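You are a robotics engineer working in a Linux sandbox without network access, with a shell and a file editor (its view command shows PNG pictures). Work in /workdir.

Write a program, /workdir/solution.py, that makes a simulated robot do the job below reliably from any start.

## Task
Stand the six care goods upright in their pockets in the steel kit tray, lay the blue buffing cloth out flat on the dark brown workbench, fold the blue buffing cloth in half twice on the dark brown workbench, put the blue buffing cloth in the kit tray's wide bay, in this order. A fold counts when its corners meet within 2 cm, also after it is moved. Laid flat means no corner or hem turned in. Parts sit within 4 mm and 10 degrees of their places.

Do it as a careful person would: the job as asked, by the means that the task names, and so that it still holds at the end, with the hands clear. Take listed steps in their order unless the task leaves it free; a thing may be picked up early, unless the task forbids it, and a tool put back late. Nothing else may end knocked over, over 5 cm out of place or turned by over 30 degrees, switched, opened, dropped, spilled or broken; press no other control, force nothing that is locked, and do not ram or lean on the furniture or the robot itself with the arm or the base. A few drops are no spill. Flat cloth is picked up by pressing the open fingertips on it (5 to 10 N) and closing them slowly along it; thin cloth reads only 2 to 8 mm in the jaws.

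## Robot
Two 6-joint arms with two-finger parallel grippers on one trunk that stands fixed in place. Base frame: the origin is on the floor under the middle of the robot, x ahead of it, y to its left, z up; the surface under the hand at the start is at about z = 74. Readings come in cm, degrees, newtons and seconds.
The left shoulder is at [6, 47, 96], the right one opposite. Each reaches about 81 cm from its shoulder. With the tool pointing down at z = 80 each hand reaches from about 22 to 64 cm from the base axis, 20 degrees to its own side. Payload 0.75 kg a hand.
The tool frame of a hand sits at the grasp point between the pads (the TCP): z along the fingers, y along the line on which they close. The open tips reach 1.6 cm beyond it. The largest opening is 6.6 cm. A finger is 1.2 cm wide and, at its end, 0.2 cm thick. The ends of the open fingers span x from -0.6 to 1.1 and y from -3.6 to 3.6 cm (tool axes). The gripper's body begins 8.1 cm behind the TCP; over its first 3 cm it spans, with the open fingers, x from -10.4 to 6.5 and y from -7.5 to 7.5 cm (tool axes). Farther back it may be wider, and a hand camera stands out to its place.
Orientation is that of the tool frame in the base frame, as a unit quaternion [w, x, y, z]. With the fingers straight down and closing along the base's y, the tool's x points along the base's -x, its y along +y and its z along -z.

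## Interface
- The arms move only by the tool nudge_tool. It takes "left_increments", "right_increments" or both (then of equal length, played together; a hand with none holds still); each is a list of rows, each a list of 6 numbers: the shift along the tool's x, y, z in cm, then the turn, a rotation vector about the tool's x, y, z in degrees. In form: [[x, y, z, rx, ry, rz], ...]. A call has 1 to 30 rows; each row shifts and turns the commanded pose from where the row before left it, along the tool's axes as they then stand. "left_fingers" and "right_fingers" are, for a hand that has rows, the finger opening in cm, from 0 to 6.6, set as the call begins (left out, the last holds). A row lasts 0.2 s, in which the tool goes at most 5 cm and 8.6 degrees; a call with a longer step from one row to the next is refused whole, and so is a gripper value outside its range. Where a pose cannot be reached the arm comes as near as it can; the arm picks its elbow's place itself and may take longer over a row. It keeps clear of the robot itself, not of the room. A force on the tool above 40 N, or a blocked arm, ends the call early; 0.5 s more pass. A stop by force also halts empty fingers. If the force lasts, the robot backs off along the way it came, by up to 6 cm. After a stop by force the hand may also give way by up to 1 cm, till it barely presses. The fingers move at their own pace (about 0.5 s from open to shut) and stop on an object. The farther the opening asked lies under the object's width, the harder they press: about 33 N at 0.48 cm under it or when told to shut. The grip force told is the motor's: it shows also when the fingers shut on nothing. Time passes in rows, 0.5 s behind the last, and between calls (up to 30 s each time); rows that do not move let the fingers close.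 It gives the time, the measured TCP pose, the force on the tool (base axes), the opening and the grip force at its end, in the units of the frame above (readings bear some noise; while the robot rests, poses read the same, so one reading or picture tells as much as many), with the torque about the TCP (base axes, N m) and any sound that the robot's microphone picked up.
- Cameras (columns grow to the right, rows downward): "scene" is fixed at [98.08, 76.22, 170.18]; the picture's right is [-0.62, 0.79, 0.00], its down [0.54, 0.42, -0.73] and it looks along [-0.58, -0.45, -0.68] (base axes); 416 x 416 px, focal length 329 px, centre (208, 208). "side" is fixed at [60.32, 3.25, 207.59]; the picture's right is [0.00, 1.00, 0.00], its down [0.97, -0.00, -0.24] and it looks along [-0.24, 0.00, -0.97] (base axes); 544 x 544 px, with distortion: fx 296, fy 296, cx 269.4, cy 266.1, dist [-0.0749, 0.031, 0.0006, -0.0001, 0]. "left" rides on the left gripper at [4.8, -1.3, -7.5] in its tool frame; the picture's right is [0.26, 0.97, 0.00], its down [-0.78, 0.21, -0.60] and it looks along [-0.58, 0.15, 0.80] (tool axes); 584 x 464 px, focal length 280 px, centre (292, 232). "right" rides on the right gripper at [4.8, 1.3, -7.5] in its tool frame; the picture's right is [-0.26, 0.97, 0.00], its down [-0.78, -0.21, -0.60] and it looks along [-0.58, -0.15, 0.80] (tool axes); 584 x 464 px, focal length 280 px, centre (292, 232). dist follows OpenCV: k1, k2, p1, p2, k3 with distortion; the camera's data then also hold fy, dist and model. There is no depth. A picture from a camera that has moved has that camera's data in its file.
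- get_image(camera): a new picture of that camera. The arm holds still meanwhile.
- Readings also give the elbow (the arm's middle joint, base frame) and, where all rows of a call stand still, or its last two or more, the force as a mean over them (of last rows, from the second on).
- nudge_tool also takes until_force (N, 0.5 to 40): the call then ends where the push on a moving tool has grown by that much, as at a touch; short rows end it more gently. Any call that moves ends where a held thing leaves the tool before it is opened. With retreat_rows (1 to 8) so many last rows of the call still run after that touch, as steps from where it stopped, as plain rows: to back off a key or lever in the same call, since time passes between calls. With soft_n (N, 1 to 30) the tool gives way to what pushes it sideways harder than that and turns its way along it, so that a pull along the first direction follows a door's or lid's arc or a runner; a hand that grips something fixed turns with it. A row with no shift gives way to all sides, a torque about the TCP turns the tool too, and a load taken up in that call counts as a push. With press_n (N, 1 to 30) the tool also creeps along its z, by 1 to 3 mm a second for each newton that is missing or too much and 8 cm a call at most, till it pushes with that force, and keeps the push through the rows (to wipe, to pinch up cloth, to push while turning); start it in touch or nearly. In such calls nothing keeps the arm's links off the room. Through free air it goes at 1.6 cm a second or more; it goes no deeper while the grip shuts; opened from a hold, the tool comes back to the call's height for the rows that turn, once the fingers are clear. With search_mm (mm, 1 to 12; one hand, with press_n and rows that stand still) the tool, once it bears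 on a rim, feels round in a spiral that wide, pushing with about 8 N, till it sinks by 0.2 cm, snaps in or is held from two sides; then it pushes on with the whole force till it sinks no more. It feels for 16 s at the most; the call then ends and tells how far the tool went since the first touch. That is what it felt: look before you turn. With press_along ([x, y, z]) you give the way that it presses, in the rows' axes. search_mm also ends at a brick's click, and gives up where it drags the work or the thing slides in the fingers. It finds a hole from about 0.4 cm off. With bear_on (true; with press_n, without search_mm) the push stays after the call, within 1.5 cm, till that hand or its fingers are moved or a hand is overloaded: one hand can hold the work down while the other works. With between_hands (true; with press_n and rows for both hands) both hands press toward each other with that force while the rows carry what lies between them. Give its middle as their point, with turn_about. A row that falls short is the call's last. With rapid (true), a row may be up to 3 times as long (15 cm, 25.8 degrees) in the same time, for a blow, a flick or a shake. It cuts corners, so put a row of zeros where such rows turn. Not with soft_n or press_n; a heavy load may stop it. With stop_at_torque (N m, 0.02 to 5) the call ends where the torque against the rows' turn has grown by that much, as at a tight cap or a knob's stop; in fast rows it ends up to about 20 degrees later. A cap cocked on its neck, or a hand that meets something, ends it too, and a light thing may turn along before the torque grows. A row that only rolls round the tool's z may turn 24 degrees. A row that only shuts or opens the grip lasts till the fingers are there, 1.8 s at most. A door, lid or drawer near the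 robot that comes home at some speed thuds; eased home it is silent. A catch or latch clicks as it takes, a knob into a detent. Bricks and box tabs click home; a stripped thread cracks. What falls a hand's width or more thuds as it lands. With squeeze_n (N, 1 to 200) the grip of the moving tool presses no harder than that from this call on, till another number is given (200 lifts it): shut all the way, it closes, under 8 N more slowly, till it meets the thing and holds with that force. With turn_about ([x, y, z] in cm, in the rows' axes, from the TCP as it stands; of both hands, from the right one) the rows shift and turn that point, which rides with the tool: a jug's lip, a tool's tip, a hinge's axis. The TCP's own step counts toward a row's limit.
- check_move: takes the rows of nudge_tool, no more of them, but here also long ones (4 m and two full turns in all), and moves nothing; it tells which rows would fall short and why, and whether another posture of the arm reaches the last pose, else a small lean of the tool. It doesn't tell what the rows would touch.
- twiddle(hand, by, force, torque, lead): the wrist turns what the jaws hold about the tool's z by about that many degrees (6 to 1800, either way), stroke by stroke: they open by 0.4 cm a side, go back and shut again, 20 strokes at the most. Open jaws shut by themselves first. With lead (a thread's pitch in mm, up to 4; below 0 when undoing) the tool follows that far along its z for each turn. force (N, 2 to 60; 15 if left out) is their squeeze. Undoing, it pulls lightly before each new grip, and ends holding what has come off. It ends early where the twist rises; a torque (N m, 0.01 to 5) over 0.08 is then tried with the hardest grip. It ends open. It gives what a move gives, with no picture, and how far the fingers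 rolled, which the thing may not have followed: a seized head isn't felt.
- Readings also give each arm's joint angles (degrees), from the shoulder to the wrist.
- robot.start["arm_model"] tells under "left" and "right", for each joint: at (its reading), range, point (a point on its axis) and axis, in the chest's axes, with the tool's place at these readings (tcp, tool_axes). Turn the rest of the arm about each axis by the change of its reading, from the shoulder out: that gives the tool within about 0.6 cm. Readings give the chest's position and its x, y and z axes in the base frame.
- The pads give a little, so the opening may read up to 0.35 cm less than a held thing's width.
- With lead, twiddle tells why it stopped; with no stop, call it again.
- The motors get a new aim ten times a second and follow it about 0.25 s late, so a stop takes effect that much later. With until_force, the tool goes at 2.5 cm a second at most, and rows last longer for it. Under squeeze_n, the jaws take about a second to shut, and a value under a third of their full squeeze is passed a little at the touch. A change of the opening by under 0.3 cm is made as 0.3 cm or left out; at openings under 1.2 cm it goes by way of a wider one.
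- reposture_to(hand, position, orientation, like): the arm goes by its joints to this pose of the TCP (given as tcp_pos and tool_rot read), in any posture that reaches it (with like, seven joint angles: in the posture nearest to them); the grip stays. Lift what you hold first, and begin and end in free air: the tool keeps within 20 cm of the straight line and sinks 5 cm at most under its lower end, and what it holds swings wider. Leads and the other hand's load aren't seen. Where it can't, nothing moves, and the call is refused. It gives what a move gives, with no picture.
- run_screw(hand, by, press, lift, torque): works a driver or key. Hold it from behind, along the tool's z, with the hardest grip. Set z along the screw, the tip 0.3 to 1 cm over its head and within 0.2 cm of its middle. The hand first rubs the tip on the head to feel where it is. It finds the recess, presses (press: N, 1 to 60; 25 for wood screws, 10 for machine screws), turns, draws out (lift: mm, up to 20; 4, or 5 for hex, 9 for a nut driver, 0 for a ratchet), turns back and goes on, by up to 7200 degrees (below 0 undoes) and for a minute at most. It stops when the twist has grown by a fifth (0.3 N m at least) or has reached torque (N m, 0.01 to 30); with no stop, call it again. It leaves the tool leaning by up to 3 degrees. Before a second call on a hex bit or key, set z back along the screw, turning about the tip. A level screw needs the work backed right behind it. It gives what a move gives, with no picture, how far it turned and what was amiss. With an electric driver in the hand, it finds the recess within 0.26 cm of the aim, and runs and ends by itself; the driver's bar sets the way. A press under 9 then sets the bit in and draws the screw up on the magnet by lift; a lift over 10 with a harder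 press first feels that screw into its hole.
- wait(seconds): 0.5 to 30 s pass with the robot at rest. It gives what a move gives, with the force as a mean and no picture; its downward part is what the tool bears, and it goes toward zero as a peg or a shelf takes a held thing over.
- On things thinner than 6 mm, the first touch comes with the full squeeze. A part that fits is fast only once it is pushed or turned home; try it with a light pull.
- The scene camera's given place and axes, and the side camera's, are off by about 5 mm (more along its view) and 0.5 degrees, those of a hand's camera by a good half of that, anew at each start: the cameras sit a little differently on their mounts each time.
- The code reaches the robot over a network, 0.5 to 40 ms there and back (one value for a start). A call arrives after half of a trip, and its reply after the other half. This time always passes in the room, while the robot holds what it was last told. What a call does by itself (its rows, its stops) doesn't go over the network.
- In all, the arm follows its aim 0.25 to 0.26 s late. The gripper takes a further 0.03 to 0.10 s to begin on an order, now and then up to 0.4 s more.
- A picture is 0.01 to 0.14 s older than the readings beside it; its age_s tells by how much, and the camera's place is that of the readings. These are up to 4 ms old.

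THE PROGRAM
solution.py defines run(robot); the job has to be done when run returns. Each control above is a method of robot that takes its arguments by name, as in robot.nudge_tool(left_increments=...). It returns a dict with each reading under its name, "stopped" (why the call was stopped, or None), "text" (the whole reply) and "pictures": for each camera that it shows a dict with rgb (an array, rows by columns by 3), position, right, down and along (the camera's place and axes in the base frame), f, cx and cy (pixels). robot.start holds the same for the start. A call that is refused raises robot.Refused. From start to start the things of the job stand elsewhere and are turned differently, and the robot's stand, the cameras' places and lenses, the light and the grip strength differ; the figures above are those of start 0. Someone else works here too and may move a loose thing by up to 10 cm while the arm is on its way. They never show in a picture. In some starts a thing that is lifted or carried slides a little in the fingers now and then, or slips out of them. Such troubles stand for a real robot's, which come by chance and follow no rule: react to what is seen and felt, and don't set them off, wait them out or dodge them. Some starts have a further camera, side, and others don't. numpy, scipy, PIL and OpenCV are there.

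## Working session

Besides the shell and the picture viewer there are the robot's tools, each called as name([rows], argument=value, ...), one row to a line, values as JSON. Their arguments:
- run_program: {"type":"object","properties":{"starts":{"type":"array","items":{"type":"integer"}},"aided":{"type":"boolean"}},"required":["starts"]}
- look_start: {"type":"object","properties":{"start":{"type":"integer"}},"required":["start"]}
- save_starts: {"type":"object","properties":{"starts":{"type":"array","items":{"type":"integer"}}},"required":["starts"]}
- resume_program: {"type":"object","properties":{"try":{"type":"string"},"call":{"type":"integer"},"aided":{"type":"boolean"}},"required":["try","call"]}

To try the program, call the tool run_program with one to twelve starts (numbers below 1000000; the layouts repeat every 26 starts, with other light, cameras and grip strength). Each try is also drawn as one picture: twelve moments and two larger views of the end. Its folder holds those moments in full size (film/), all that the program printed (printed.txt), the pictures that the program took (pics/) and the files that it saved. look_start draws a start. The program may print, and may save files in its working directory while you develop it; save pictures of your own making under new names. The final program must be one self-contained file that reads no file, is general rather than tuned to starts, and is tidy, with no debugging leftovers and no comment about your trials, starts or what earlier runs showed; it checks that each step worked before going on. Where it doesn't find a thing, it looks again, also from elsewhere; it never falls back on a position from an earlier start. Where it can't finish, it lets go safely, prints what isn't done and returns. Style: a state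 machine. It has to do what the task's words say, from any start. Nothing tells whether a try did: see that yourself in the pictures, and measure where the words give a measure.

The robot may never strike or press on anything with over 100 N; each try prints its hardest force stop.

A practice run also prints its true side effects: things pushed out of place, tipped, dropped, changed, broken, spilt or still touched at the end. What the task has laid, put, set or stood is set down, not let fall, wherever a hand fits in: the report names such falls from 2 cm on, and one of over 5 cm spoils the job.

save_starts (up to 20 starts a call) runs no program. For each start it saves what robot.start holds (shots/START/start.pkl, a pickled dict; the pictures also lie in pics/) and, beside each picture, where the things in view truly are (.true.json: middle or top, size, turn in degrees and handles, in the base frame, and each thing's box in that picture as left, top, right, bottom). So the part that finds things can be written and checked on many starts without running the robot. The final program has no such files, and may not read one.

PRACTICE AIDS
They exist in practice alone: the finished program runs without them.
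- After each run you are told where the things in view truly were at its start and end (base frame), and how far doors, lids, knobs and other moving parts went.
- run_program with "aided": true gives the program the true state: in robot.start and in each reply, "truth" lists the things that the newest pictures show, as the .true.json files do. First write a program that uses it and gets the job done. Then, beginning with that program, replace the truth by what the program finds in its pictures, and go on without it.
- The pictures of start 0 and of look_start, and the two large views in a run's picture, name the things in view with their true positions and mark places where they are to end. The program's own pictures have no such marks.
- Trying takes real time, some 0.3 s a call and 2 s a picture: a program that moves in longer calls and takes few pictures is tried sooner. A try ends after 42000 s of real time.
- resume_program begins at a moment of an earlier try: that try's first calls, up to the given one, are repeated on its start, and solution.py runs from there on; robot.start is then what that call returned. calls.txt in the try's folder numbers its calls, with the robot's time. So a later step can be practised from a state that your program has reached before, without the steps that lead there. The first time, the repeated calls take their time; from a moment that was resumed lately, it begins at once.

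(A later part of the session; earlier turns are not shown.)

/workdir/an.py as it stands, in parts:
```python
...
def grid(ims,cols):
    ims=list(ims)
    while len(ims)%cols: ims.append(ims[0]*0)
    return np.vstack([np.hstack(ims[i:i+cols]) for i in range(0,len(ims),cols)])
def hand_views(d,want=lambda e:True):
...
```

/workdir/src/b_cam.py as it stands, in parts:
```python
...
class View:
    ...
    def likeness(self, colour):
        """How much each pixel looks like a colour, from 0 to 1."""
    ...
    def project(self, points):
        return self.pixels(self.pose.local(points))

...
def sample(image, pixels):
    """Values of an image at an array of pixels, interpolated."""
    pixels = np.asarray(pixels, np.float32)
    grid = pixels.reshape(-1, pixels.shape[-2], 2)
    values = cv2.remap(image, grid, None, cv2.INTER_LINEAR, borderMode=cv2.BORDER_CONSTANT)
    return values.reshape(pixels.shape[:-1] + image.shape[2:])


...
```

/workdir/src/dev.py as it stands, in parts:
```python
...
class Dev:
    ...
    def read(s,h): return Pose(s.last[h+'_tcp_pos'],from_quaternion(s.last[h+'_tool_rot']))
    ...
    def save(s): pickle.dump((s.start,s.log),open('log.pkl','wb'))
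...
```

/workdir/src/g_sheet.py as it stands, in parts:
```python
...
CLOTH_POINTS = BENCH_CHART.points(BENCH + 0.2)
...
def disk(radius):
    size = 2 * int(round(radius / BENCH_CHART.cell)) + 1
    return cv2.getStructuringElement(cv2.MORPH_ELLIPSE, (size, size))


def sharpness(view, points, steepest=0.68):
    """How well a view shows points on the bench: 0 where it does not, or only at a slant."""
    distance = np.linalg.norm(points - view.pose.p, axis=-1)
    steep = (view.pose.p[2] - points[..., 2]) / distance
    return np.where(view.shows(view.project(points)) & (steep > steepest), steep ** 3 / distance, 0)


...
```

```bash
cd /workdir && python3 f1.py 181; grep -h TROUBLE runs/181_*/out.txt | cut -c1-200 | head -30; for s in 55 60 64 70; do grep -h "VERDICT\|TRUE decide" runs/181_start$s/out.txt | awk '/TRUE/{printf "%s:", $6} /VERDICT/{printf "%s ", substr($4,1,6)}'; echo; done
```

```text
55  229 L a  0.76 st 0 way -1 held +1 par 1 lean  0 w 28.9 z0 [ 0.1  0.1] op 0.28 hang  -1.0 hy -0.8 | landed [ 0.3 -0.8] free [ 0.3 -0.8  0.4  0.4] top 1.6 fold
55  229 R a  0.25 st 0 way -1 held +1 par 1 lean  0 w 29.3 z0 [ 0.8  0.9] op 0.28 hang   0.0 hy  0.8 | landed [ 0.2  0.6] free [ 0.2  0.5  1.1  0.1] top 1.6 fold
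55  333 L a -0.13 st 1 way -1 held +1 par 1 lean  0 w 29.0 z0 [ 0.1  0.1] op 0.24 hang  -1.0 hy  0.8 | landed [ 0.6 -0.1] free [ 0.6  0.0  0.1  0.1] top 1.6 fold
55  333 R a -0.09 st 1 way -1 held +1 par 1 lean  0 w 28.4 z0 [ 0.7  0.9] op 0.24 hang   0.7 hy  0.1 | landed [ 0.8  0.1] free [ 0.8  0.1  0.6  0.1] top 1.6 fold
55  444 L a  0.81 st 0 way -1 held +1 par 1 lean  0 w 29.4 z0 [ 0.1  0.1] op 0.28 hang  -0.8 hy  0.4 | landed [ 0.2  0.7] free [ 0.2  0.7  0.1  0.1] top 1.6 fold
55  444 R a -0.31 st 0 way -1 held +1 par 1 lean  0 w 27.7 z0 [ 0.1  0.8] op 0.24 hang   0.6 hy  0.1 | landed [ 1.2 -0.3] free [ 1.2 -0.4  0.3  0.1] top 1.6 fold
55  543 L a  0.08 st 1 way -1 held +1 par 1 lean  0 w 28.8 z0 [ 0.1  0.1] op 0.28 hang  -1.5 hy  0.3 | landed [ 0.2 -0.3] free [ 0.2 -0.3  0.2  0.2] top 1.5 fold
55  543 R a  0.19 st 1 way -1 held +1 par 1 lean  0 w 26.7 z0 [ 0.8  0.9] op 0.28 hang   0.5 hy  0.1 | landed [ 0.5 -0.2] free [ 0.5 -0.2  1.2  0.1] top 1.5 fold
55  656 L a  0.45 st 0 way -1 held +1 par 1 lean  0 w 29.4 z0 [ 0.1  0.1] op 0.24 hang  -1.2 hy  0.5 | landed [ 0.2 -0.0] free [ 0.3 -0.1  0.3  0.3] top 1.5 fold
55  656 R a  0.22 st 0 way -1 held +1 par 1 lean  0 w 27.9 z0 [ 0.1  1.0] op 0.24 hang   0.5 hy  0.2 | landed [ 0.3  0.0] free [ 0.4  0.0  0.4  0.1] top 1.5 fold
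60  735 L a  0.90 st 1 way -1 held -1 par 1 lean  3 w 28.9 z0 [ 0.9  0.2] op 0.26 hang  -0.7 hy -0.1 | landed [ 0.1 -0.6] free [ 0.2 -0.6  1.6  0.5] top 1.6 fold
60  735 R a  0.35 st 1 way -1 held -1 par 1 lean  0 w 28.7 z0 [ 0.2  0.9] op 0.23 hang   0.5 hy  0.6 | landed [ 1.2  0.3] free [ 1.2  0.4  0.1  0.1] top 1.6 fold
64  221 L a  0.07 st 1 way -1 held +1 par 1 lean  0 w 28.5 z0 [ 0.6  1.0] op 0.26 hang   0.5 hy  1.1 | landed [ 2.3  1.9] free [ 2.3  2.0  0.7  0.1] top 1.4 fold
64  221 R a  0.44 st 1 way -1 held +1 par 1 lean  0 w 29.0 z0 [ 0.1  1.5] op 0.27 hang   0.4 hy -0.5 | landed [ 0.8 -0.7] free [ 0.8 -0.7  0.1  0.1] top 1.4 fold
64  329 L a -0.07 st 0 way -1 held +1 par 1 lean  0 w 27.4 z0 [ 0.1  1.7] op 0.27 hang   1.1 hy  2.9 | landed [ 2.0  1.9] free [ 2.0  1.9  0.1  0.1] top 1.6 fold
64  329 R a  0.29 st 0 way -1 held +1 par 1 lean  0 w 29.3 z0 [ 0.1  0.4] op 0.27 hang  -0.1 hy -0.6 | landed [ 0.7 -0.7] free [ 0.7 -0.7  0.1  0.1] top 1.6 fold
64  429 L a  0.03 st 0 way -1 held +1 par 1 lean  0 w 27.0 z0 [ 0.1  1.4] op 0.22 hang   1.0 hy  2.3 | landed [ 1.9  1.5] free [ 1.8  1.5  0.1  0.1] top 1.9 fold
64  429 R a -0.33 st 0 way -1 held +1 par 1 lean  0 w 27.9 z0 [ 0.1  0.4] op 0.18 hang  -2.8 hy -1.8 | landed [-1.1 -2.0] free [-1.1 -2.0  0.3  0.1] top 1.9 fold
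64  644 L a  0.37 st 0 way -1 held -1 par 1 lean  0 w 23.2 z0 [ 0.1  1.1] op 0.26 hang   1.6 hy  0.9 | landed [ 1.8  1.0] free [ 1.8  0.9  0.1  0.1] top 2.3 spre
64  644 R a  1.03 st 0 way -1 held -1 par 1 lean  0 w 26.4 z0 [ 0.1  0.1] op 0.27 hang  -3.8 hy -1.2 | landed [-4.0 -2.1] free [-3.9 -1.9  0.4  0.8] top 2.3 spre
70  419 L a -0.27 st 0 way -1 held -1 par 1 lean  0 w 29.1 z0 [ 0.1  0.1] op 0.29 hang   3.6 hy  1.6 | landed [ 5.9  3.6] free [ 5.8  3.4  0.1  0.4] top 2.2 spre
70  419 R a  0.27 st 0 way -1 held -1 par 1 lean  0 w 28.4 z0 [ 1.3  0.3] op 0.24 hang  -1.1 hy -0.4 | landed [-0.3 -0.9] free [-0.3 -0.8  1.5  0.1] top 2.2 spre
[205 397s] TROUBLE spread the cloth has left the fingers
[207 404s] TROUBLE back_off there is no room to draw the cloth out
[404 739s] TROUBLE spread the left hand does not get hold of the cloth
[491 892s] TROUBLE cramped [ 38.96 -14.23  74.  ]
[66 145s] TROUBLE pull the cloth does not lie as it was seen
[255 472s] TROUBLE cramped [ 36.02 -23.61  74.  ]
[676 1200s] TROUBLE cramped [ 36.14 -24.86  74.  ]
[72 155s] TROUBLE pull stopped in row 20 (left hand): the held thing left the tool; the commanded pose is now the measured one
[723 1273s] TROUBLE spread the cloth does not lie as it was seen
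0.21:spread 0.36:spread 0.33:spread 0.43:spread 0.81:spread 0.99:groom 0.5:fold_a 0.77:spread 0.99:groom 0.51:fold_a 0.83:spread 0.98:groom 0.5:fold_a 0.74:spread 0.95:groom 0.5:fold_a 0.81:spread 0.98:groom 0.5:fold_a 
0.2:spread 0.56:spread 0.57:spread 0.69:spread 0.71:spread 0.22:spread 0.32:spread 0.42:spread 0.44:spread 0.48:spread 0.37:spread 0.37:spread 0.57:spread 0.73:spread 0.54:spread 0.79:spread 0.92:spread 0.97:spread 0.95:spread 0.98:groom 0.5:fold_a 
0.19:spread 0.19:spread 0.49:spread 0.77:spread 0.38:spread 0.59:spread 0.97:groom 0.51:fold_a 0.77:spread 0.99:groom 0.5:fold_a 0.82:spread 0.98:groom 0.5:fold_a 0.51:spread 0.48:spread 0.89:spread 0.87:spread 0.91:groom 0.5:spread 0.87:spread 
0.18:spread 0.25:spread 0.38:spread 0.5:spread 0.45:spread 0.58:spread 0.59:spread 0.77:spread 0.76:spread 0.96:spread 0.98:groom 0.5:spread 0.98:groom 0.94:spread 0.84:spread 0.84:spread 0.89:spread 0.92:spread 0.86:spread 0.77:spread 0.39:spread 
```

```bash
cd /workdir && cat ss.py; N=7 K=0.75 python3 ss.py 181_start60; grep -h "SPREAD\| plan \|PULL\|TROUBLE" runs/181_start60/out.txt | sed 's/array//g; s/np.float64//g' | cut -c1-210
```

```text
import sys,glob,cv2,numpy as np,os
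rows=[]; n=int(os.environ.get('N',9)); k=float(os.environ.get('K',0.7))
for r in sys.argv[1:]:
  for d in sorted(glob.glob('runs/%s*'%r)):
    ims=[]
    for f in sorted(glob.glob(d+'/sheet_*.jpg')):
        im=cv2.resize(cv2.imread(f),None,fx=k,fy=k,interpolation=cv2.INTER_AREA); cv2.putText(im,d.split('/')[1].replace('start','')+'@'+str(int(f[-8:-4])),(2,12),0,0.4,(0,255,255),1); ims.append(im)
    ims=ims[int(os.environ.get('A',0)):]
    while ims: part=ims[:n]; ims=ims[n:]; rows.append(np.hstack(part+[part[0]*0]*(n-len(part))))
cv2.imwrite('v/a.jpg',np.vstack(rows),[cv2.IMWRITE_JPEG_QUALITY,88])
[63 134s] SPREAD area 0.19 []
[63 134s] PULL [30.6 26. ] left 19
[85 179s] SPREAD area 0.58 [(3.8, ([24., -2.]), ([37., 32.]))]
[85 179s]  plan [37.23 31.6 ] [24.   -2.47] [(([37.73, 27.85]), -21, 0.0), (([26.25,  0.53]), -21, -12)] lay [ 41.5 -14.5] 0 -1 hang 26.0 cost 2.9 hem
[120 243s] SPREAD area 0.59 []
[120 243s]  plan [23.8  4.4] [ 46.8 -31.2] [(([26.05,  1.4 ]), 10, -12), (([ 45.55, -27.7 ]), 10, 0.0)] lay [41.5 -7. ] 0 1 hang 22.0 cost 1.2 ends
[154 307s] SPREAD area 0.71 [(3.2, ([ 29., -13.]), ([52., 13.])), (5.4, ([ 29., -13.]), ([56., 12.])), (6.2, ([ 29., -13.]), ([ 52., -31.]))]
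[154 307s]  plan [51.73 13.13] [ 29.4  -13.34] [(([51.73,  9.63]), -40, 6.0), (([ 32.4 , -11.09]), -40, 0.0)] lay [ 41.5 -14.5] 0 -1 hang 26.0 cost 2.9 hem
[191 369s] SPREAD area 0.73 [(5.4, ([ 26., -32.]), ([25.,  6.])), (6.4, ([ 26., -32.]), ([ 55., -27.]))]
[191 369s]  plan [24.6   5.75] [ 26.12 -31.92] [(([25.85,  2.5 ]), 2, 0.0), (([ 26.87, -28.42]), 2, 0.0)] lay [ 41.5 -14.5] 0 -1 hang 26.0 cost 2.9 hem
[205 397s] TROUBLE spread the cloth has left the fingers
[207 404s] TROUBLE back_off there is no room to draw the cloth out
[217 425s] SPREAD area 0.21 []
[217 425s] PULL [ 32.64 -15.6 ] right 41
[239 463s] SPREAD area 0.32 []
[239 463s]  plan [30.2  0.6] [ 36.6 -33.8] [(([31.95, -3.65]), 11, 0.0), (([ 35.35, -30.05]), 33, 0.0)] lay [41.5 -7. ] 0 1 hang 22.0 cost 1.2 ends
[286 539s] SPREAD area 0.45 []
[286 539s] PULL [49.82 18.2 ] left -8
[307 585s] SPREAD area 0.46 []
[307 585s]  plan [43.2 31.6] [ 33.  -12.8] [(([41.7 , 27.85]), -35, 0.0), (([35.75, -9.8 ]), 122, 0.0)] lay [41.5 -7. ] 0 1 hang 22.0 cost 1.2 ends
[346 648s] SPREAD area 0.49 [(4.5, ([ 39., -11.]), ([56., 20.]))]
[346 648s]  plan [56.02 19.98] [ 38.65 -11.25] [(([55.27, 15.23]), 16, 6.0), (([41.4, -8.5]), -29, 0.0)] lay [ 41.5 -14.5] 0 -1 hang 26.0 cost 2.9 hem
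[383 708s] SPREAD area 0.36 []
[383 708s]  plan [24.   3.4] [ 47.6 -35.8] [(([24.75, -0.6 ]), 9, -12), (([ 45.6, -30.8]), 9, 0.0)] lay [41.5 -7. ] 0 1 hang 22.0 cost 1.2 ends
[404 739s] TROUBLE spread the left hand does not get hold of the cloth
[414 758s] SPREAD area 0.37 []
[414 758s]  plan [23.8  2. ] [ 48.2 -33.8] [(([24.8 , -1.75]), 12, -12), (([ 46.45, -30.3 ]), 12, 0.0)] lay [41.5 -7. ] 0 1 hang 22.0 cost 1.2 ends
[452 824s] SPREAD area 0.58 [(2.3, ([ 30., -12.]), ([54., 16.])), (2.8, ([ 30., -12.]), ([51., 16.]))]
[452 824s]  plan [54.23 15.77] [ 30.   -11.72] [(([52.48, 12.52]), -19, 3.0), (([33.  , -9.22]), -41, 0.0)] lay [ 41.5 -14.5] 0 -1 hang 26.0 cost 2.9 hem
[491 892s] SPREAD area 0.76 [(5.8, ([ 26., -34.]), ([ 55., -31.]))]
[491 892s] TROUBLE cramped [ 38.96 -14.23  74.  ]
[491 892s]  plan [23.8  2.8] [ 54.8 -30.6] [(([27.05,  0.05]), 223, 10.0), (([ 51.05, -29.6 ]), 88, 0.0)] lay [41.5 -7. ] 0 1 hang 22.0 cost 1.2 ends
[537 971s] SPREAD area 0.57 [(2.4, ([ 34., -14.]), ([52., 17.])), (6.4, ([ 34., -14.]), ([57., 11.])), (6.5, ([ 34., -14.]), ([ 59., -28.]))]
[537 971s]  plan [52.01 16.6 ] [ 34.23 -13.83] [(([52.01, 12.85]), -30, 1.0), (([ 36.73, -11.08]), -30, 0.0)] lay [41.5  6.5] -6 -1 hang 26.0 cost 3.6 hem
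[578 1039s] SPREAD area 0.82 [(5.2, ([ 27., -13.]), ([24., 25.]))]
[578 1039s]  plan [23.8  25.34] [ 26.8 -12.8] [(([25.55, 22.09]), 4, -12), (([27.05, -8.8 ]), 4, 0.0)] lay [41.5  6.5] -6 -1 hang 26.0 cost 3.6 hem
[614 1106s] SPREAD area 0.97 [(1.5, ([57., 21.]), ([ 50., -15.])), (4.5, ([ 23., -12.]), ([28., 27.])), (6.2, ([28., 27.]), ([57., 21.]))]
[614 1106s]  plan [28.01 27.  ] [ 23.2  -11.74] [(([28.76, 23.5 ]), -7, 0.0), (([24.7 , -8.49]), -7, -12)] lay [41.5  6.5] -6 -1 hang 26.0 cost 3.6 again
[652 1174s] SPREAD area 1.01 [(1.3, ([58., 21.]), ([ 53., -16.])), (4.5, ([ 24., -12.]), ([28., 26.])), (5.4, ([ 24., -12.]), ([ 53., -16.]))]
[652 1174s]  plan [28.41 26.4 ] [ 24.   -11.99] [(([29.16, 22.9 ]), -7, 0.0), (([25.75, -8.99]), -7, -12)] lay [41.5  6.5] -6 -1 hang 26.0 cost 3.6 again
[692 1241s] SPREAD area 0.97 [(1.4, ([57., 19.]), ([ 50., -18.])), (6.0, ([29., 26.]), ([57., 19.])), (6.3, ([24., -8.]), ([29., 26.]))]
[692 1241s]  plan [57.31 19.29] [ 50.28 -17.52] [(([53.81, 18.04]), -78, 0.0), (([ 50.03, -14.02]), 169, 0.0)] lay [43. -7.] -6 1 hang 26.0 cost 3.9 again
```

View /workdir/v/a.jpg

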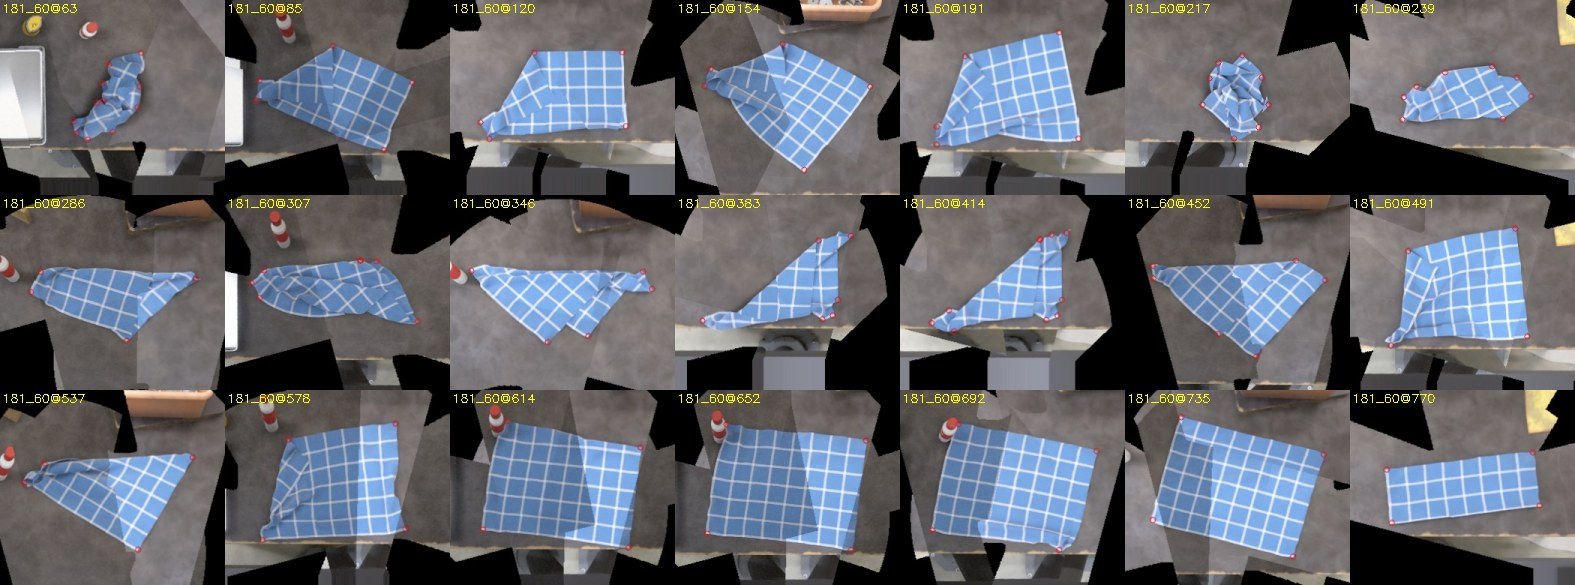

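```bash
cd /workdir && N=11 K=0.58 python3 ss.py 181_start55 181_start64 181_start70
```

```text
(no output)
```

View /workdir/v/a.jpg

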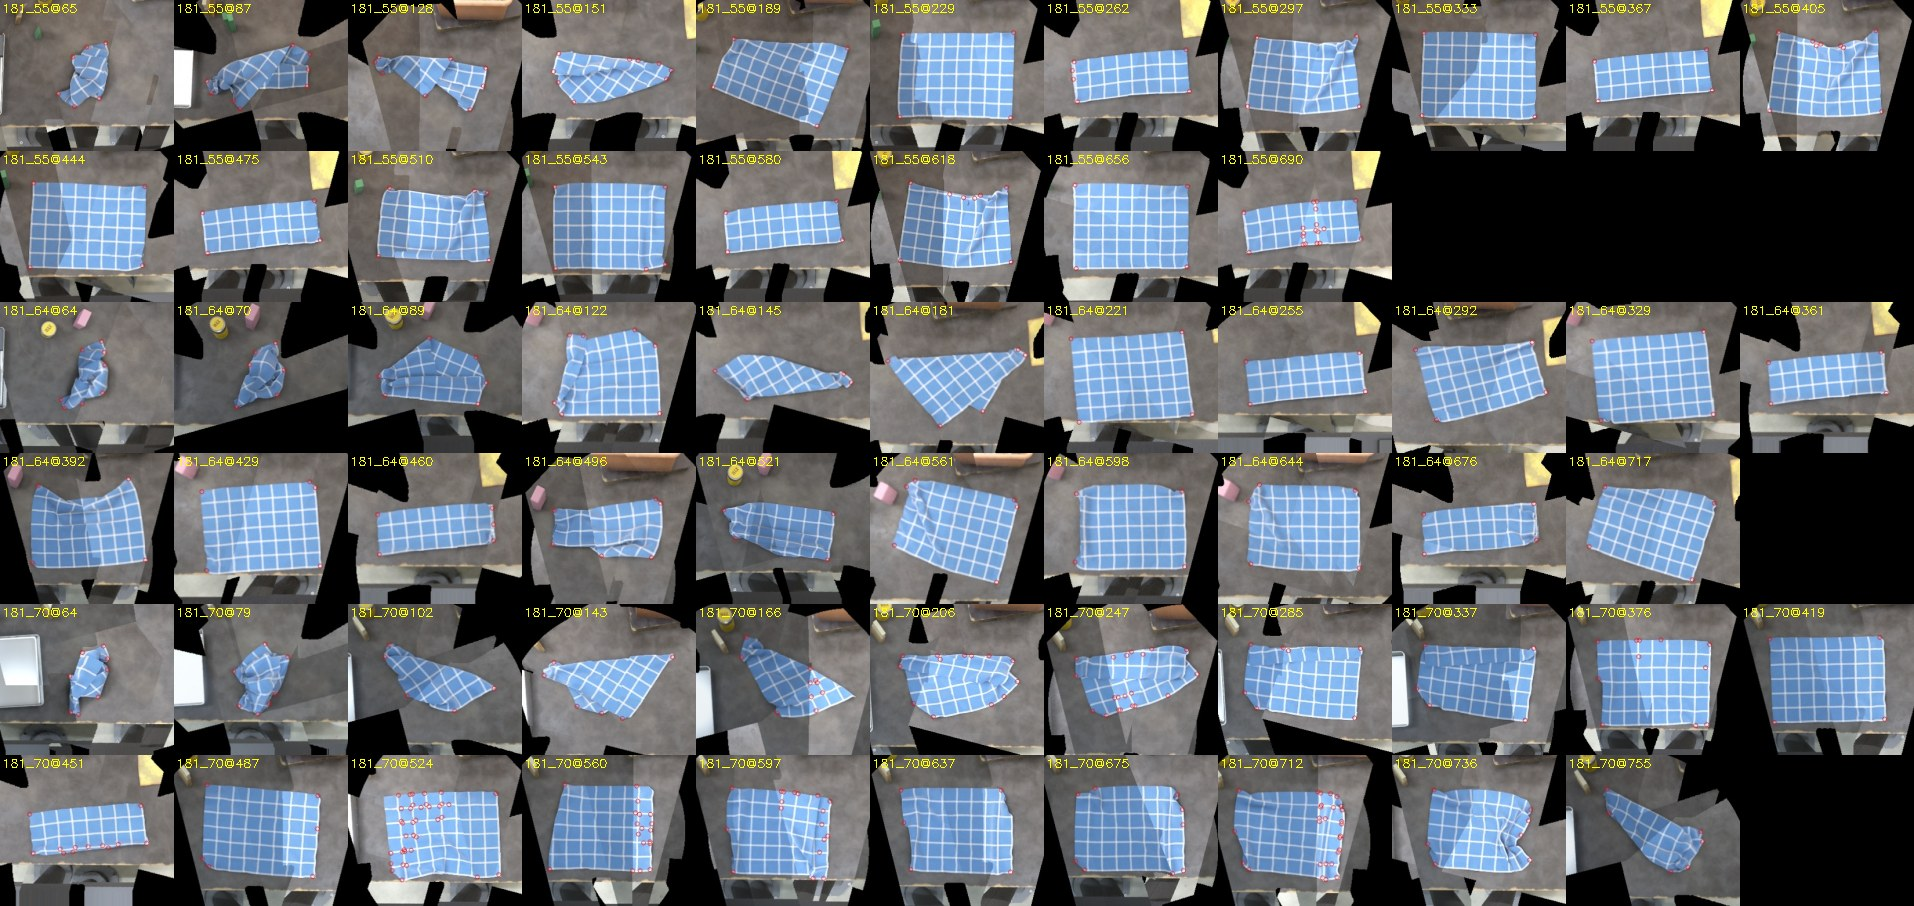

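```bash
cd /workdir && cat sh.py an.py | head -70; sed -n 1,125p src/b_cam.py
```

```text
exec(open('an.py').read())
import re,gzip
def P(*a): pass
WHY=collections.Counter()
class Loader(pickle.Unpickler):
    def persistent_load(s,p): return None if p[0] in('none','robot') else globals()[p[1]] if p[0]=='cls' else KINDS[p[1]]
def job_of(f):
    with (gzip.open(f) if f.endswith('z') else open(f,'rb')) as fh: pickle.load(fh); return Loader(fh).load()
def sheets(d):
    L,vs=hand_views(d); world=job_of(sorted(glob.glob('runs/%s/ck_*.pkz'%d),key=os.path.getmtime)[-1]).world; true=None
    for l in open('runs/%s/out.txt'%d):
        m=re.match(r'\[(\d+) .*TRUE decide open (\S+) top (\S+) (\[\[.*\]\])',l)
        if m: true=(float(m[2]),float(m[3]),np.array(eval(m[4]))+BENCH*UP)
        m=re.match(r'\[(\d+) .* views (\d+)',l)
        if m:
            s=Sheet(world); s.n=int(m[1]); s.true=true; s.run=d; s.views=[v for v in vs if v.n<=s.n][-int(m[2]):]
            for v in s.views: s.add(v)
            yield s
def mosaic(sheet,r=27,k=1.3,lines=(),text=''):
    im=np.zeros(BENCH_CHART.shape+(3,),np.uint8); best=np.zeros(BENCH_CHART.shape)
    for v in sheet.views:
        s=sharpness(v,CLOTH_POINTS); b=s>best; im[b]=sample(v.rgb,v.project(CLOTH_POINTS))[b]; best[b]=s[b]
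    im=(255*(im/255.)**0.7).astype(np.uint8); px=lambda p:tuple(np.round(BENCH_CHART.cells(p)).astype(int).tolist())
    for t in sheet.tips(): cv2.circle(im,px(t.place),4,(255,0,0),1)
    if sheet.true:
        for c in sheet.true[2]: cv2.circle(im,px(c),1,(255,255,0),2)
    for i,(a,b) in enumerate(lines): cv2.line(im,px(a),px(b),((0,255,0),(255,0,255))[i>0],1)
    im=cv2.getRectSubPix(im,(int(r*8),int(r*10)),tuple(map(float,BENCH_CHART.cells(sheet.rectangle()[0].p)))).transpose(1,0,2)[::-1,::-1]
    im=cv2.resize(np.ascontiguousarray(im),None,fx=k,fy=k); cv2.putText(im,'%s/%d %s'%(sheet.run.replace('_start','.'),sheet.n,text),(2,12),0,0.42,(255,255,0)); return im
import sys,pickle,json,glob,os
for _f in sorted(glob.glob('/workdir/src/[a-z]_*.py')): exec(compile(open(_f).read(),_f,'exec'))
np.set_printoptions(linewidth=200,suppress=True,precision=2)
def load(d):
    st,log=pickle.load(open(f'runs/{d}/log.pkl','rb'))
    chest=Pose(st['chest position'],np.array(st['chest axes']).T)
    K={h:Kinematics(st['arm_model'][h],chest) for h in('left','right')}
    return st,log,K
def rd(r,h): return Pose(r[h+'_tcp_pos'],from_quaternion(r[h+'_tool_rot']))
def shot(s):
    st=pickle.load(open(f'shots/{s}/start.pkl','rb')); th={}
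    for f in sorted(glob.glob(f'shots/{s}/pics/*.true.json')):
        for t in json.load(open(f))['things']: th[(t['name'],tuple(t.get('centre',t.get('top'))))]=t
    return st,list(th.values())
def named(th,n): return [t for t in th if t['name']==n]
def save(f,rgb): cv2.imwrite('v/'+f,np.ascontiguousarray(rgb[:,:,::-1]),[cv2.IMWRITE_JPEG_QUALITY,92])
def grid(ims,cols):
    ims=list(ims)
    while len(ims)%cols: ims.append(ims[0]*0)
    return np.vstack([np.hstack(ims[i:i+cols]) for i in range(0,len(ims),cols)])
def hand_views(d,want=lambda e:True):
    L=pickle.load(open(f'runs/{d}/log.pkl','rb')); out=[]
    fs=sorted([f[:-4] for f in glob.glob(f'runs/{d}/pics/*.png') if f.endswith(('_left.png','_right.png'))],key=lambda f:int(os.path.basename(f).split('_')[0]))
    fs=fs[-len(L['log']):]
    for e,f in zip(L['log'],fs):
        assert f.endswith(e["side"])
        if not want(e): continue
        j=json.load(open(f+'.json')); j['rgb']=cv2.imread(f+'.png')[:,:,::-1]
        v=View(j); v.given=v.pose; v.pose=Pose(*e['pose']); v.q=e['q']; v.e=e; v.bench_tint=e.get('tint',v.bench_tint); v.f=f; v.n=e['n']; v.side=e['side']
        v.tool=v.pose@Pose(*e['mount']).inverse()
        for side in(-1,1): v.hide(v.tool.apply(finger_points(side,e['opening'])),6)
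        out.append(v)
    return L,out
TRUE={'bottle':'polish bottle','jar':'wax jar','bar':'buffing bar','block':'scouring block','brush':'hand brush'}
def draw(im,v,t,col=(0,255,255),k=1,off=(0,0)):
    for c,_,px in t.drawn(v): cv2.polylines(im,[np.round(((px+0.5-off)*k-0.5)*16).astype(np.int32)],True,col,1,cv2.LINE_AA,4)
def crop(v,ts,size=260,r=6.0,c=None):
    c=ts[0].middle if c is None else c; p=v.project(c); r=v.focal[0]*r/v.pose.local(c)[2]; k=size/2/r; off=p+0.5-r
    im=cv2.warpAffine(v.rgb,np.array([[k,0,(0.5-off[0])*k-0.5],[0,k,(0.5-off[1])*k-0.5]]),(size,size),flags=cv2.INTER_CUBIC)
    im=(255*(im/255.)**0.75).astype(np.uint8)
    for t in ts: draw(im,v,t,k=k,off=off)


# ---------------------------------------------------------------- pictures

# Ranges of log(red / green), log(blue / green) and log brightness, each relative to the bench.
COLOURS = {"bench": ((-0.09, 0.09), (-0.09, 0.08), (-0.7, 0.55)),
           "red": ((0.55, 9), (-0.4, 0.3), (-9, 9)),
           "yellow": ((0.0, 0.45), (-9, -0.6), (-9, 9)),
           "green": ((-9, -0.27), (-0.8, -0.12), (-9, 9)),
           "pink": ((0.18, 0.55), (0.06, 0.4), (-9, 9)),
           "orange": ((0.31, 0.62), (-0.7, -0.22), (-9, 9)),
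           "wood": ((0.08, 0.34), (-0.62, -0.22), (-9, 9)),
           "cream": ((-0.11, 0.1), (-0.32, -0.07), (0.3, 9)),
           "white": ((-0.18, 0.1), (-0.07, 0.16), (0.15, 9)),
           "blue": ((-9, -0.15), (0.14, 9), (-9, 9))}


class View:
    """A picture with its camera's pose (x right, y down, z along) and lens."""

    def __init__(self, picture):
        self.rgb = np.ascontiguousarray(picture["rgb"][:, :, :3], np.uint8)
        axes = np.column_stack([picture["right"], picture["down"], picture["along"]])
        self.pose = Pose(picture["position"], Rotation.from_matrix(axes).as_matrix())
        self.focal = vec(picture["f"], picture.get("fy", picture["f"]))
        self.centre = vec(picture["cx"], picture["cy"]) - 0.5
        self.dist = np.array(picture["dist"], float) if "dist" in picture else None
        self.size = vec(self.rgb.shape[1], self.rgb.shape[0])
        self.hidden = np.zeros(self.rgb.shape[:2], np.uint8)
        self.smooth = cv2.GaussianBlur(self.rgb.astype(np.float32), (0, 0), 0.7) + 8
        self.shade = np.log(self.smooth.mean(2))
        red, green, blue = cv2.split(np.log(self.smooth))
        self.tint = np.dstack([red - green, blue - green, self.shade])
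        clipped = 0.3 * np.clip((self.smooth - 245) / 12, 0, 1) * (self.smooth.min(2, keepdims=True) < 220)
        self.tint_bounds = [self.tint - np.dstack([clipped[..., 1], clipped[..., 1], 0 * self.shade]),
                            self.tint + np.dstack([clipped[..., 0], clipped[..., 2], 0 * self.shade])]
        self.bench_tint = vec(0.06, -0.02, 4.15)
        self.likenesses = {}
        self.blockers = []

    def likeness(self, colour):
        """How much each pixel looks like a colour, from 0 to 1."""
        if colour not in self.likenesses:
            low, high = (np.array(COLOURS[colour]).T + self.bench_tint).astype(np.float32)
            least, most = self.tint_bounds
            inside = np.minimum(most - low, high - least) / np.float32((0.08, 0.08, 0.3))
            self.likenesses[colour] = np.clip(inside.min(2) + 0.5, 0, 1)
        return self.likenesses[colour]

    def measure_bench(self):
        """The bench's tint in this picture, or None if little of it shows."""
        pixels = self.project(Chart((30, -25), (58, 25), 1.0).points(BENCH))
        tints = sample(self.tint, pixels)[self.shows(pixels)]
        tints = tints[(np.abs(tints - vec(0.06, -0.02, 4.15)) < (0.17, 0.17, 0.7)).all(1)]
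        return np.median(tints, axis=0) if len(tints) > 200 else None

    def pixels(self, local):
        """Pixels of points given in the camera's frame."""
        flat = local[..., :2] / np.maximum(local[..., 2:], 0.2)
        if self.dist is not None:
            k1, k2, p1, p2, k3 = self.dist
            flat = np.clip(flat, -1.5, 1.5)
            x, y = flat[..., 0], flat[..., 1]
            r2 = x * x + y * y
            gain = 1 + r2 * (k1 + r2 * (k2 + r2 * k3))
            flat = np.stack([x * gain + 2 * p1 * x * y + p2 * (r2 + 2 * x * x),
                             y * gain + 2 * p2 * x * y + p1 * (r2 + 2 * y * y)], -1)
        return np.clip(flat * self.focal + self.centre, -2e4, 2e4)

    def project(self, points):
        return self.pixels(self.pose.local(points))

    def rays(self, pixels):
        flat = (np.asarray(pixels, float).reshape(-1, 2) - self.centre) / self.focal
        if self.dist is not None:
            flat = cv2.undistortPoints(flat[:, None], np.eye(3), self.dist)[:, 0]
        return np.column_stack([flat, np.ones(len(flat))]) @ self.pose.R.T

    def on_level(self, pixels, z):
        """Where the pixels' rays meet the level plane at height z."""
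        rays = self.rays(pixels)
        return self.pose.p + rays * ((z - self.pose.p[2]) / np.minimum(rays[:, 2], -1e-3))[:, None]

    def frames(self, pixels, margin=2):
        return ((pixels >= margin) & (pixels <= self.size - 1 - margin)).all(-1)

    def shows(self, pixels, margin=2):
        """Which pixels lie in the picture and behind nothing that is known to be in the way."""
        index = np.clip(np.round(pixels), 0, self.size - 1).astype(int)
        return self.frames(pixels, margin) & (self.hidden[index[..., 1], index[..., 0]] == 0)

    def outline(self, points, grow=0):
        """Mask of the convex hull of the points."""
        mask = np.zeros(self.rgb.shape[:2], np.uint8)
        local = self.pose.local(points)
        if (local[:, 2] > 0.2).any():
            hull = cv2.convexHull(np.round(self.pixels(local)).astype(np.int32))
            cv2.fillConvexPoly(mask, hull, 1)
            if grow:
                cv2.polylines(mask, [hull], True, 1, 2 * grow)
        return mask

    def hide(self, points, grow=3):
        """Note a convex body that stands in the way."""
        self.hidden = self.hidden | self.outline(points, grow)
        self.blockers = self.blockers + [spatial.ConvexHull(points).equations]

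    def covered(self, points):
        """Which points lie behind one of the bodies that are known to be in the way."""
        covered = np.zeros(len(points), bool)
        for faces in self.blockers:
            outside = faces[:, :3] @ self.pose.p + faces[:, 3]
            rate = (points - self.pose.p) @ faces[:, :3].T + 1e-9
            enters = np.where(rate < 0, -outside / rate, 0).max(1)
            covered |= enters < np.where(rate > 0, -outside / rate, 1).min(1).clip(None, 1)
        return covered

    def normals(self, points, tangents, outward):
        """Pixels of edge points, and the edges' unit normals in the picture on the side of `outward`."""
        pixels = self.project(points)
        along = self.project(points + 0.05 * tangents) - pixels
        normals = np.column_stack([-along[:, 1], along[:, 0]])
        side = ((self.project(points + 0.05 * outward) - pixels) * normals).sum(1)
        return pixels, normals * (np.sign(side) / (np.linalg.norm(normals, axis=1) + 1e-9))[:, None]
```

```bash
cd /workdir && cat > t_w.py <<'E'
exec(open('sh.py').read())
ims=[]
for d,ns in (('181_start70',(524,597,712,376)),('181_start55',(690,)),('181_start64',(329,))):
    L,vs=hand_views(d,lambda e:any(n-8<e['n']<=n for n in ns))
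    for v in vs:
        pts=CLOTH_POINTS; px=v.project(pts); sh=sharpness(v,pts)>0
        blue=(sample(v.likeness('blue'),px)>0.5).astype(np.uint8); inside=cv2.erode(cv2.morphologyEx(cv2.morphologyEx(blue,cv2.MORPH_OPEN,disk(0.4)),cv2.MORPH_CLOSE,disk(1.4)),disk(0.8))>0
        t=sample(v.tint,px)-v.bench_tint; rgb=sample(v.rgb,px); b=t[...,1]-t[...,0]
        m=inside&sh
        if m.sum()<500: continue
        w=m&(b<np.percentile(b[m],12)); bl=m&(b>np.percentile(b[m],50)); out=sh&(cv2.dilate(inside.astype(np.uint8),disk(3.5))>0)&~(cv2.dilate(inside.astype(np.uint8),disk(2.2))>0)
        print(d,v.n,v.side,'white',np.median(rgb[w],0),'b',np.percentile(b[w],(5,50)),'s',np.percentile(t[w][:,2],(5,50)),'| blue',np.median(rgb[bl],0),'| bench',np.median(rgb[out],0),'b',np.percentile(b[out],(50,95,99)),'s',np.percentile(t[out][:,2],(50,95,99)))
E
python3 t_w.py
```

```text
181_start70 371 right white [224. 243. 255.] b [0.09 0.18] s [0.76 0.79] | blue [102. 160. 236.] | bench [101.  97.  99.] b [-0.01  0.11  0.15] s [-0.03  0.66  0.71]
181_start70 373 right white [229. 247. 255.] b [0.06 0.16] s [0.78 0.81] | blue [105. 165. 242.] | bench [118. 115. 118.] b [0.01 0.09 0.1 ] s [0.12 0.73 0.77]
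181_start70 376 left white [151. 176. 213.] b [0.24 0.36] s [0.77 0.84] | blue [ 66. 111. 175.] | bench [64. 64. 64.] b [-0.    0.18  0.21] s [-0.1   0.44  0.54]
181_start70 520 right white [206. 224. 242.] b [0.11 0.22] s [0.68 0.72] | blue [ 93. 147. 217.] | bench [93. 91. 92.] b [-0.01  0.1   0.14] s [-0.1   0.56  0.62]
181_start70 522 right white [232. 250. 255.] b [0.06 0.14] s [0.79 0.82] | blue [108. 168. 245.] | bench [117. 114. 117.] b [0.02 0.08 0.09] s [0.11 0.7  0.77]
181_start70 524 right white [231. 250. 255.] b [0.06 0.15] s [0.78 0.81] | blue [104. 165. 245.] | bench [104.  98.  97.] b [-0.03  0.08  0.1 ] s [-0.03  0.27  0.54]
181_start70 590 left white [167. 194. 233.] b [0.22 0.35] s [0.84 0.94] | blue [ 72. 122. 194.] | bench [74. 73. 72.] b [-0.01  0.03  0.19] s [0.01 0.47 0.58]
181_start70 592 left white [140. 164. 198.] b [0.24 0.36] s [0.65 0.77] | blue [ 60. 103. 164.] | bench [62. 62. 61.] b [-0.    0.08  0.15] s [-0.14  0.44  0.49]
181_start70 595 right white [233. 252. 255.] b [0.08 0.16] s [0.76 0.8 ] | blue [107. 167. 245.] | bench [106. 103. 105.] b [0.02 0.05 0.07] s [0.02 0.21 0.48]
181_start70 597 right white [232. 251. 255.] b [0.07 0.15] s [0.76 0.81] | blue [104. 165. 245.] | bench [111. 109. 111.] b [0.01 0.08 0.17] s [0.07 0.37 0.6 ]
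181_start70 707 left white [149. 174. 211.] b [0.24 0.36] s [0.72 0.83] | blue [ 65. 110. 173.] | bench [62. 63. 63.] b [0.01 0.06 0.08] s [-0.12 -0.03  0.  ]
181_start70 709 left white [149. 172. 207.] b [0.23 0.35] s [0.74 0.82] | blue [ 64. 108. 173.] | bench [64. 64. 64.] b [0.   0.05 0.06] s [-0.1   0.04  0.07]
181_start70 712 right white [242. 255. 255.] b [0.06 0.12] s [0.8  0.83] | blue [118. 179. 253.] | bench [110. 107. 109.] b [0.02 0.05 0.06] s [0.06 0.14 0.18]
181_start55 686 right white [219. 240. 255.] b [0.13 0.25] s [0.8  0.83] | blue [ 99. 154. 228.] | bench [99. 94. 93.] b [0.03 0.07 0.09] s [-0.02  0.2   0.41]
181_start55 688 right white [249. 255. 255.] b [0.09 0.12] s [0.88 0.9 ] | blue [114. 179. 254.] | bench [114. 106. 102.] b [-0.02  0.04  0.05] s [0.09 0.22 0.28]
181_start55 690 right white [208. 227. 254.] b [0.13 0.28] s [0.76 0.81] | blue [ 92. 147. 218.] | bench [95. 90. 89.] b [0.01 0.05 0.06] s [-0.05  0.08  0.13]
181_start64 325 right white [193. 213. 241.] b [0.19 0.31] s [0.79 0.83] | blue [ 89. 141. 207.] | bench [92. 86. 82.] b [-0.01  0.07  0.16] s [-0.01  0.7   0.74]
181_start64 327 right white [204. 223. 251.] b [0.15 0.29] s [0.84 0.88] | blue [ 92. 147. 217.] | bench [102.  96.  95.] b [0.   0.06 0.17] s [0.09 0.54 0.58]
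181_start64 329 right white [182. 200. 227.] b [0.19 0.31] s [0.72 0.78] | blue [ 83. 132. 195.] | bench [82. 76. 71.] b [-0.05  0.04  0.08] s [-0.13  0.21  0.42]
```

```bash
cd /workdir && awk '/^\[19[0-9] |^\[20[0-9] /' runs/181_start60/out.txt | cut -c1-200 | tail -14; awk '/^\[39[0-9] |^\[40[0-9] /' runs/181_start60/out.txt | cut -c1-200 | tail -9;  grep -h -A1 "cramped" runs/181_*/out.txt | cut -c1-200; grep -h "why" runs/181_*/out.txt | sort | uniq -c | sort -rn | cut -c1-200| head
```

```text
[191 369s] KEPT spread
[191 369s] SPREAD area 0.73 [(5.4, array([ 26., -32.]), array([25.,  6.])), (6.4, array([ 26., -32.]), array([ 55., -27.]))]
[191 369s]  plan [24.6   5.75] [ 26.12 -31.92] [(array([25.85,  2.5 ]), 2, 0.0), (array([ 26.87, -28.42]), 2, 0.0)] lay [ 41.5 -14.5] 0 -1 hang 26.0 cost 2.9 hem
[193 373s]   offset [0.22 0.09] misfit 0.5 cloth 30
[196 377s]   pressed right lean 0.0 [-0.1 -0.   0. ] F 10.4
[197 378s]   aside [ 0.03 -0.27] 0.09
[198 379s]   pinched right 0.26 [-0.    0.02]
[200 385s]   offset [ 0.11 -1.38] misfit 1.3 cloth 22
[202 388s]   pressed left lean 0.0 [-0.   0.2  0.2] F 7.9
[203 390s]   aside [0.43 0.26] 0.18
[204 391s]   pinched left 0.14 [ 0.12 -0.03]
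[205 397s] TROUBLE spread the cloth has left the fingers
[207 404s] TROUBLE back_off there is no room to draw the cloth out
[207 404s]   why {'joints right': 8}
[391 724s]   offset [ 0.15 -0.22] misfit 0.8 cloth 21
[395 728s]   pressed left lean -12 [-0.2  0.2  0.2] F 5.9
[396 730s]   aside [0.2  0.32] 0.02
[397 732s]   pinched left 0.0 [0.01 0.07]
[402 737s]   pressed left lean -12 [-0.   0.3  0.1] F 10.2
[403 738s]   aside [0.2  0.37] 0.09
[404 739s]   pinched left 0.03 [-0.07  0.23]
[404 739s] TROUBLE spread the left hand does not get hold of the cloth
[491 892s] TROUBLE cramped [ 38.96 -14.23  74.  ]
[491 892s]  plan [23.8  2.8] [ 54.8 -30.6] [(array([27.05,  0.05]), 223, 10.0), (array([ 51.05, -29.6 ]), 88, 0.0)] lay [41.5 -7. ] 0 1 hang 22.0 cost 1.2 ends
--
[255 472s] TROUBLE cramped [ 36.02 -23.61  74.  ]
[255 472s]  plan [41.  -2.8] [ 31.4 -44.4] [(array([37.75, -4.55]), -80, 10.0), (array([ 31.4, -40.4]), 10, 0.0)] lay [ 41.5 -13. ] 0 1 hang 22.0 cost 2.2 ends
--
[676 1200s] TROUBLE cramped [ 36.14 -24.86  74.  ]
[676 1200s]  plan [27.6 -5.6] [ 43.8 -44.2] [(array([30.85, -6.6 ]), -90, 6.0), (array([ 43.3 , -40.45]), 0, 0.0)] lay [ 41.5 -13. ] 0 1 hang 22.0 cost 2.2 ends
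      1 [765 1368s]   why {'joints left': 1}
      1 [722 1292s]   why {'room right bin': 1}
      1 [72 155s]   why {'joints left': 8}
      1 [708 1254s]   why {'room right bin': 10}
      1 [702 1234s]   why {'room right bin': 3}
      1 [633 1133s]   why {'room right bin': 20}
      1 [627 1104s]   why {'room right bin': 3}
      1 [608 1164s]   why {'room right bin': 18}
      1 [552 1004s]   why {'room right bin': 16}
      1 [550 970s]   why {'room right bin': 3}
```

```bash
cd /workdir && cat sv.py; cat > t_h.py <<'E'
exec(open('sh.py').read())
ims=[]
for d in ('181_start64','181_start55','181_start60'):
    L,vs=hand_views(d,lambda e:e.get('tag')=='hang')
    for v in vs[:6 if '64' in d else 4]:
        im=cv2.resize((255*(v.rgb/255.)**0.8).astype(np.uint8),None,fx=0.75,fy=0.75,interpolation=cv2.INTER_AREA); cv2.putText(im,'%s %d %s'%(d[-2:],v.n,v.side),(4,16),0,0.55,(255,255,0),2); ims.append(im)
save('a.jpg',grid(ims,4))
E
python3 t_h.py
```

```text
import sys,pickle,glob,cv2,numpy as np,os
tag=sys.argv[1]; ims=[]
for r in sys.argv[2:]:
  for d in sorted(glob.glob('runs/%s*'%r)):
    L=pickle.load(open(d+'/log.pkl','rb'))['log']; pics=sorted(glob.glob(d+'/pics/*.png'))
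    own={s:[p for p in pics if p.endswith('_%s.png'%s)] for s in('left','right')}
    for s in own:
        es=[e for e in L if e['side']==s]
        for e,p in zip(es[::-1],own[s][::-1]):
            if e.get('tag','').startswith(tag) and s in os.environ.get('S','left right'):
                im=cv2.imread(p)[:400,40:544]; im=(255*(im/255.)**0.75).astype(np.uint8); k=float(os.environ.get('K',0.75)); im=cv2.resize(im,None,fx=k,fy=k,interpolation=cv2.INTER_AREA)
                cv2.putText(im,'%s@%d %s'%(d.split('/')[1].replace('start',''),e['n'],s[0]),(2,14),0,0.5,(0,255,255),1); ims.append((d,e['n'],im))
ims=[i[2] for i in sorted(ims,key=lambda i:i[:2])]; n=int(os.environ.get('N',4)); rows=[]
while ims: part=ims[:n]; ims=ims[n:]; rows.append(np.hstack(part+[part[0]*0]*(n-len(part))))
cv2.imwrite('v/a.jpg',np.vstack(rows),[cv2.IMWRITE_JPEG_QUALITY,88])
```

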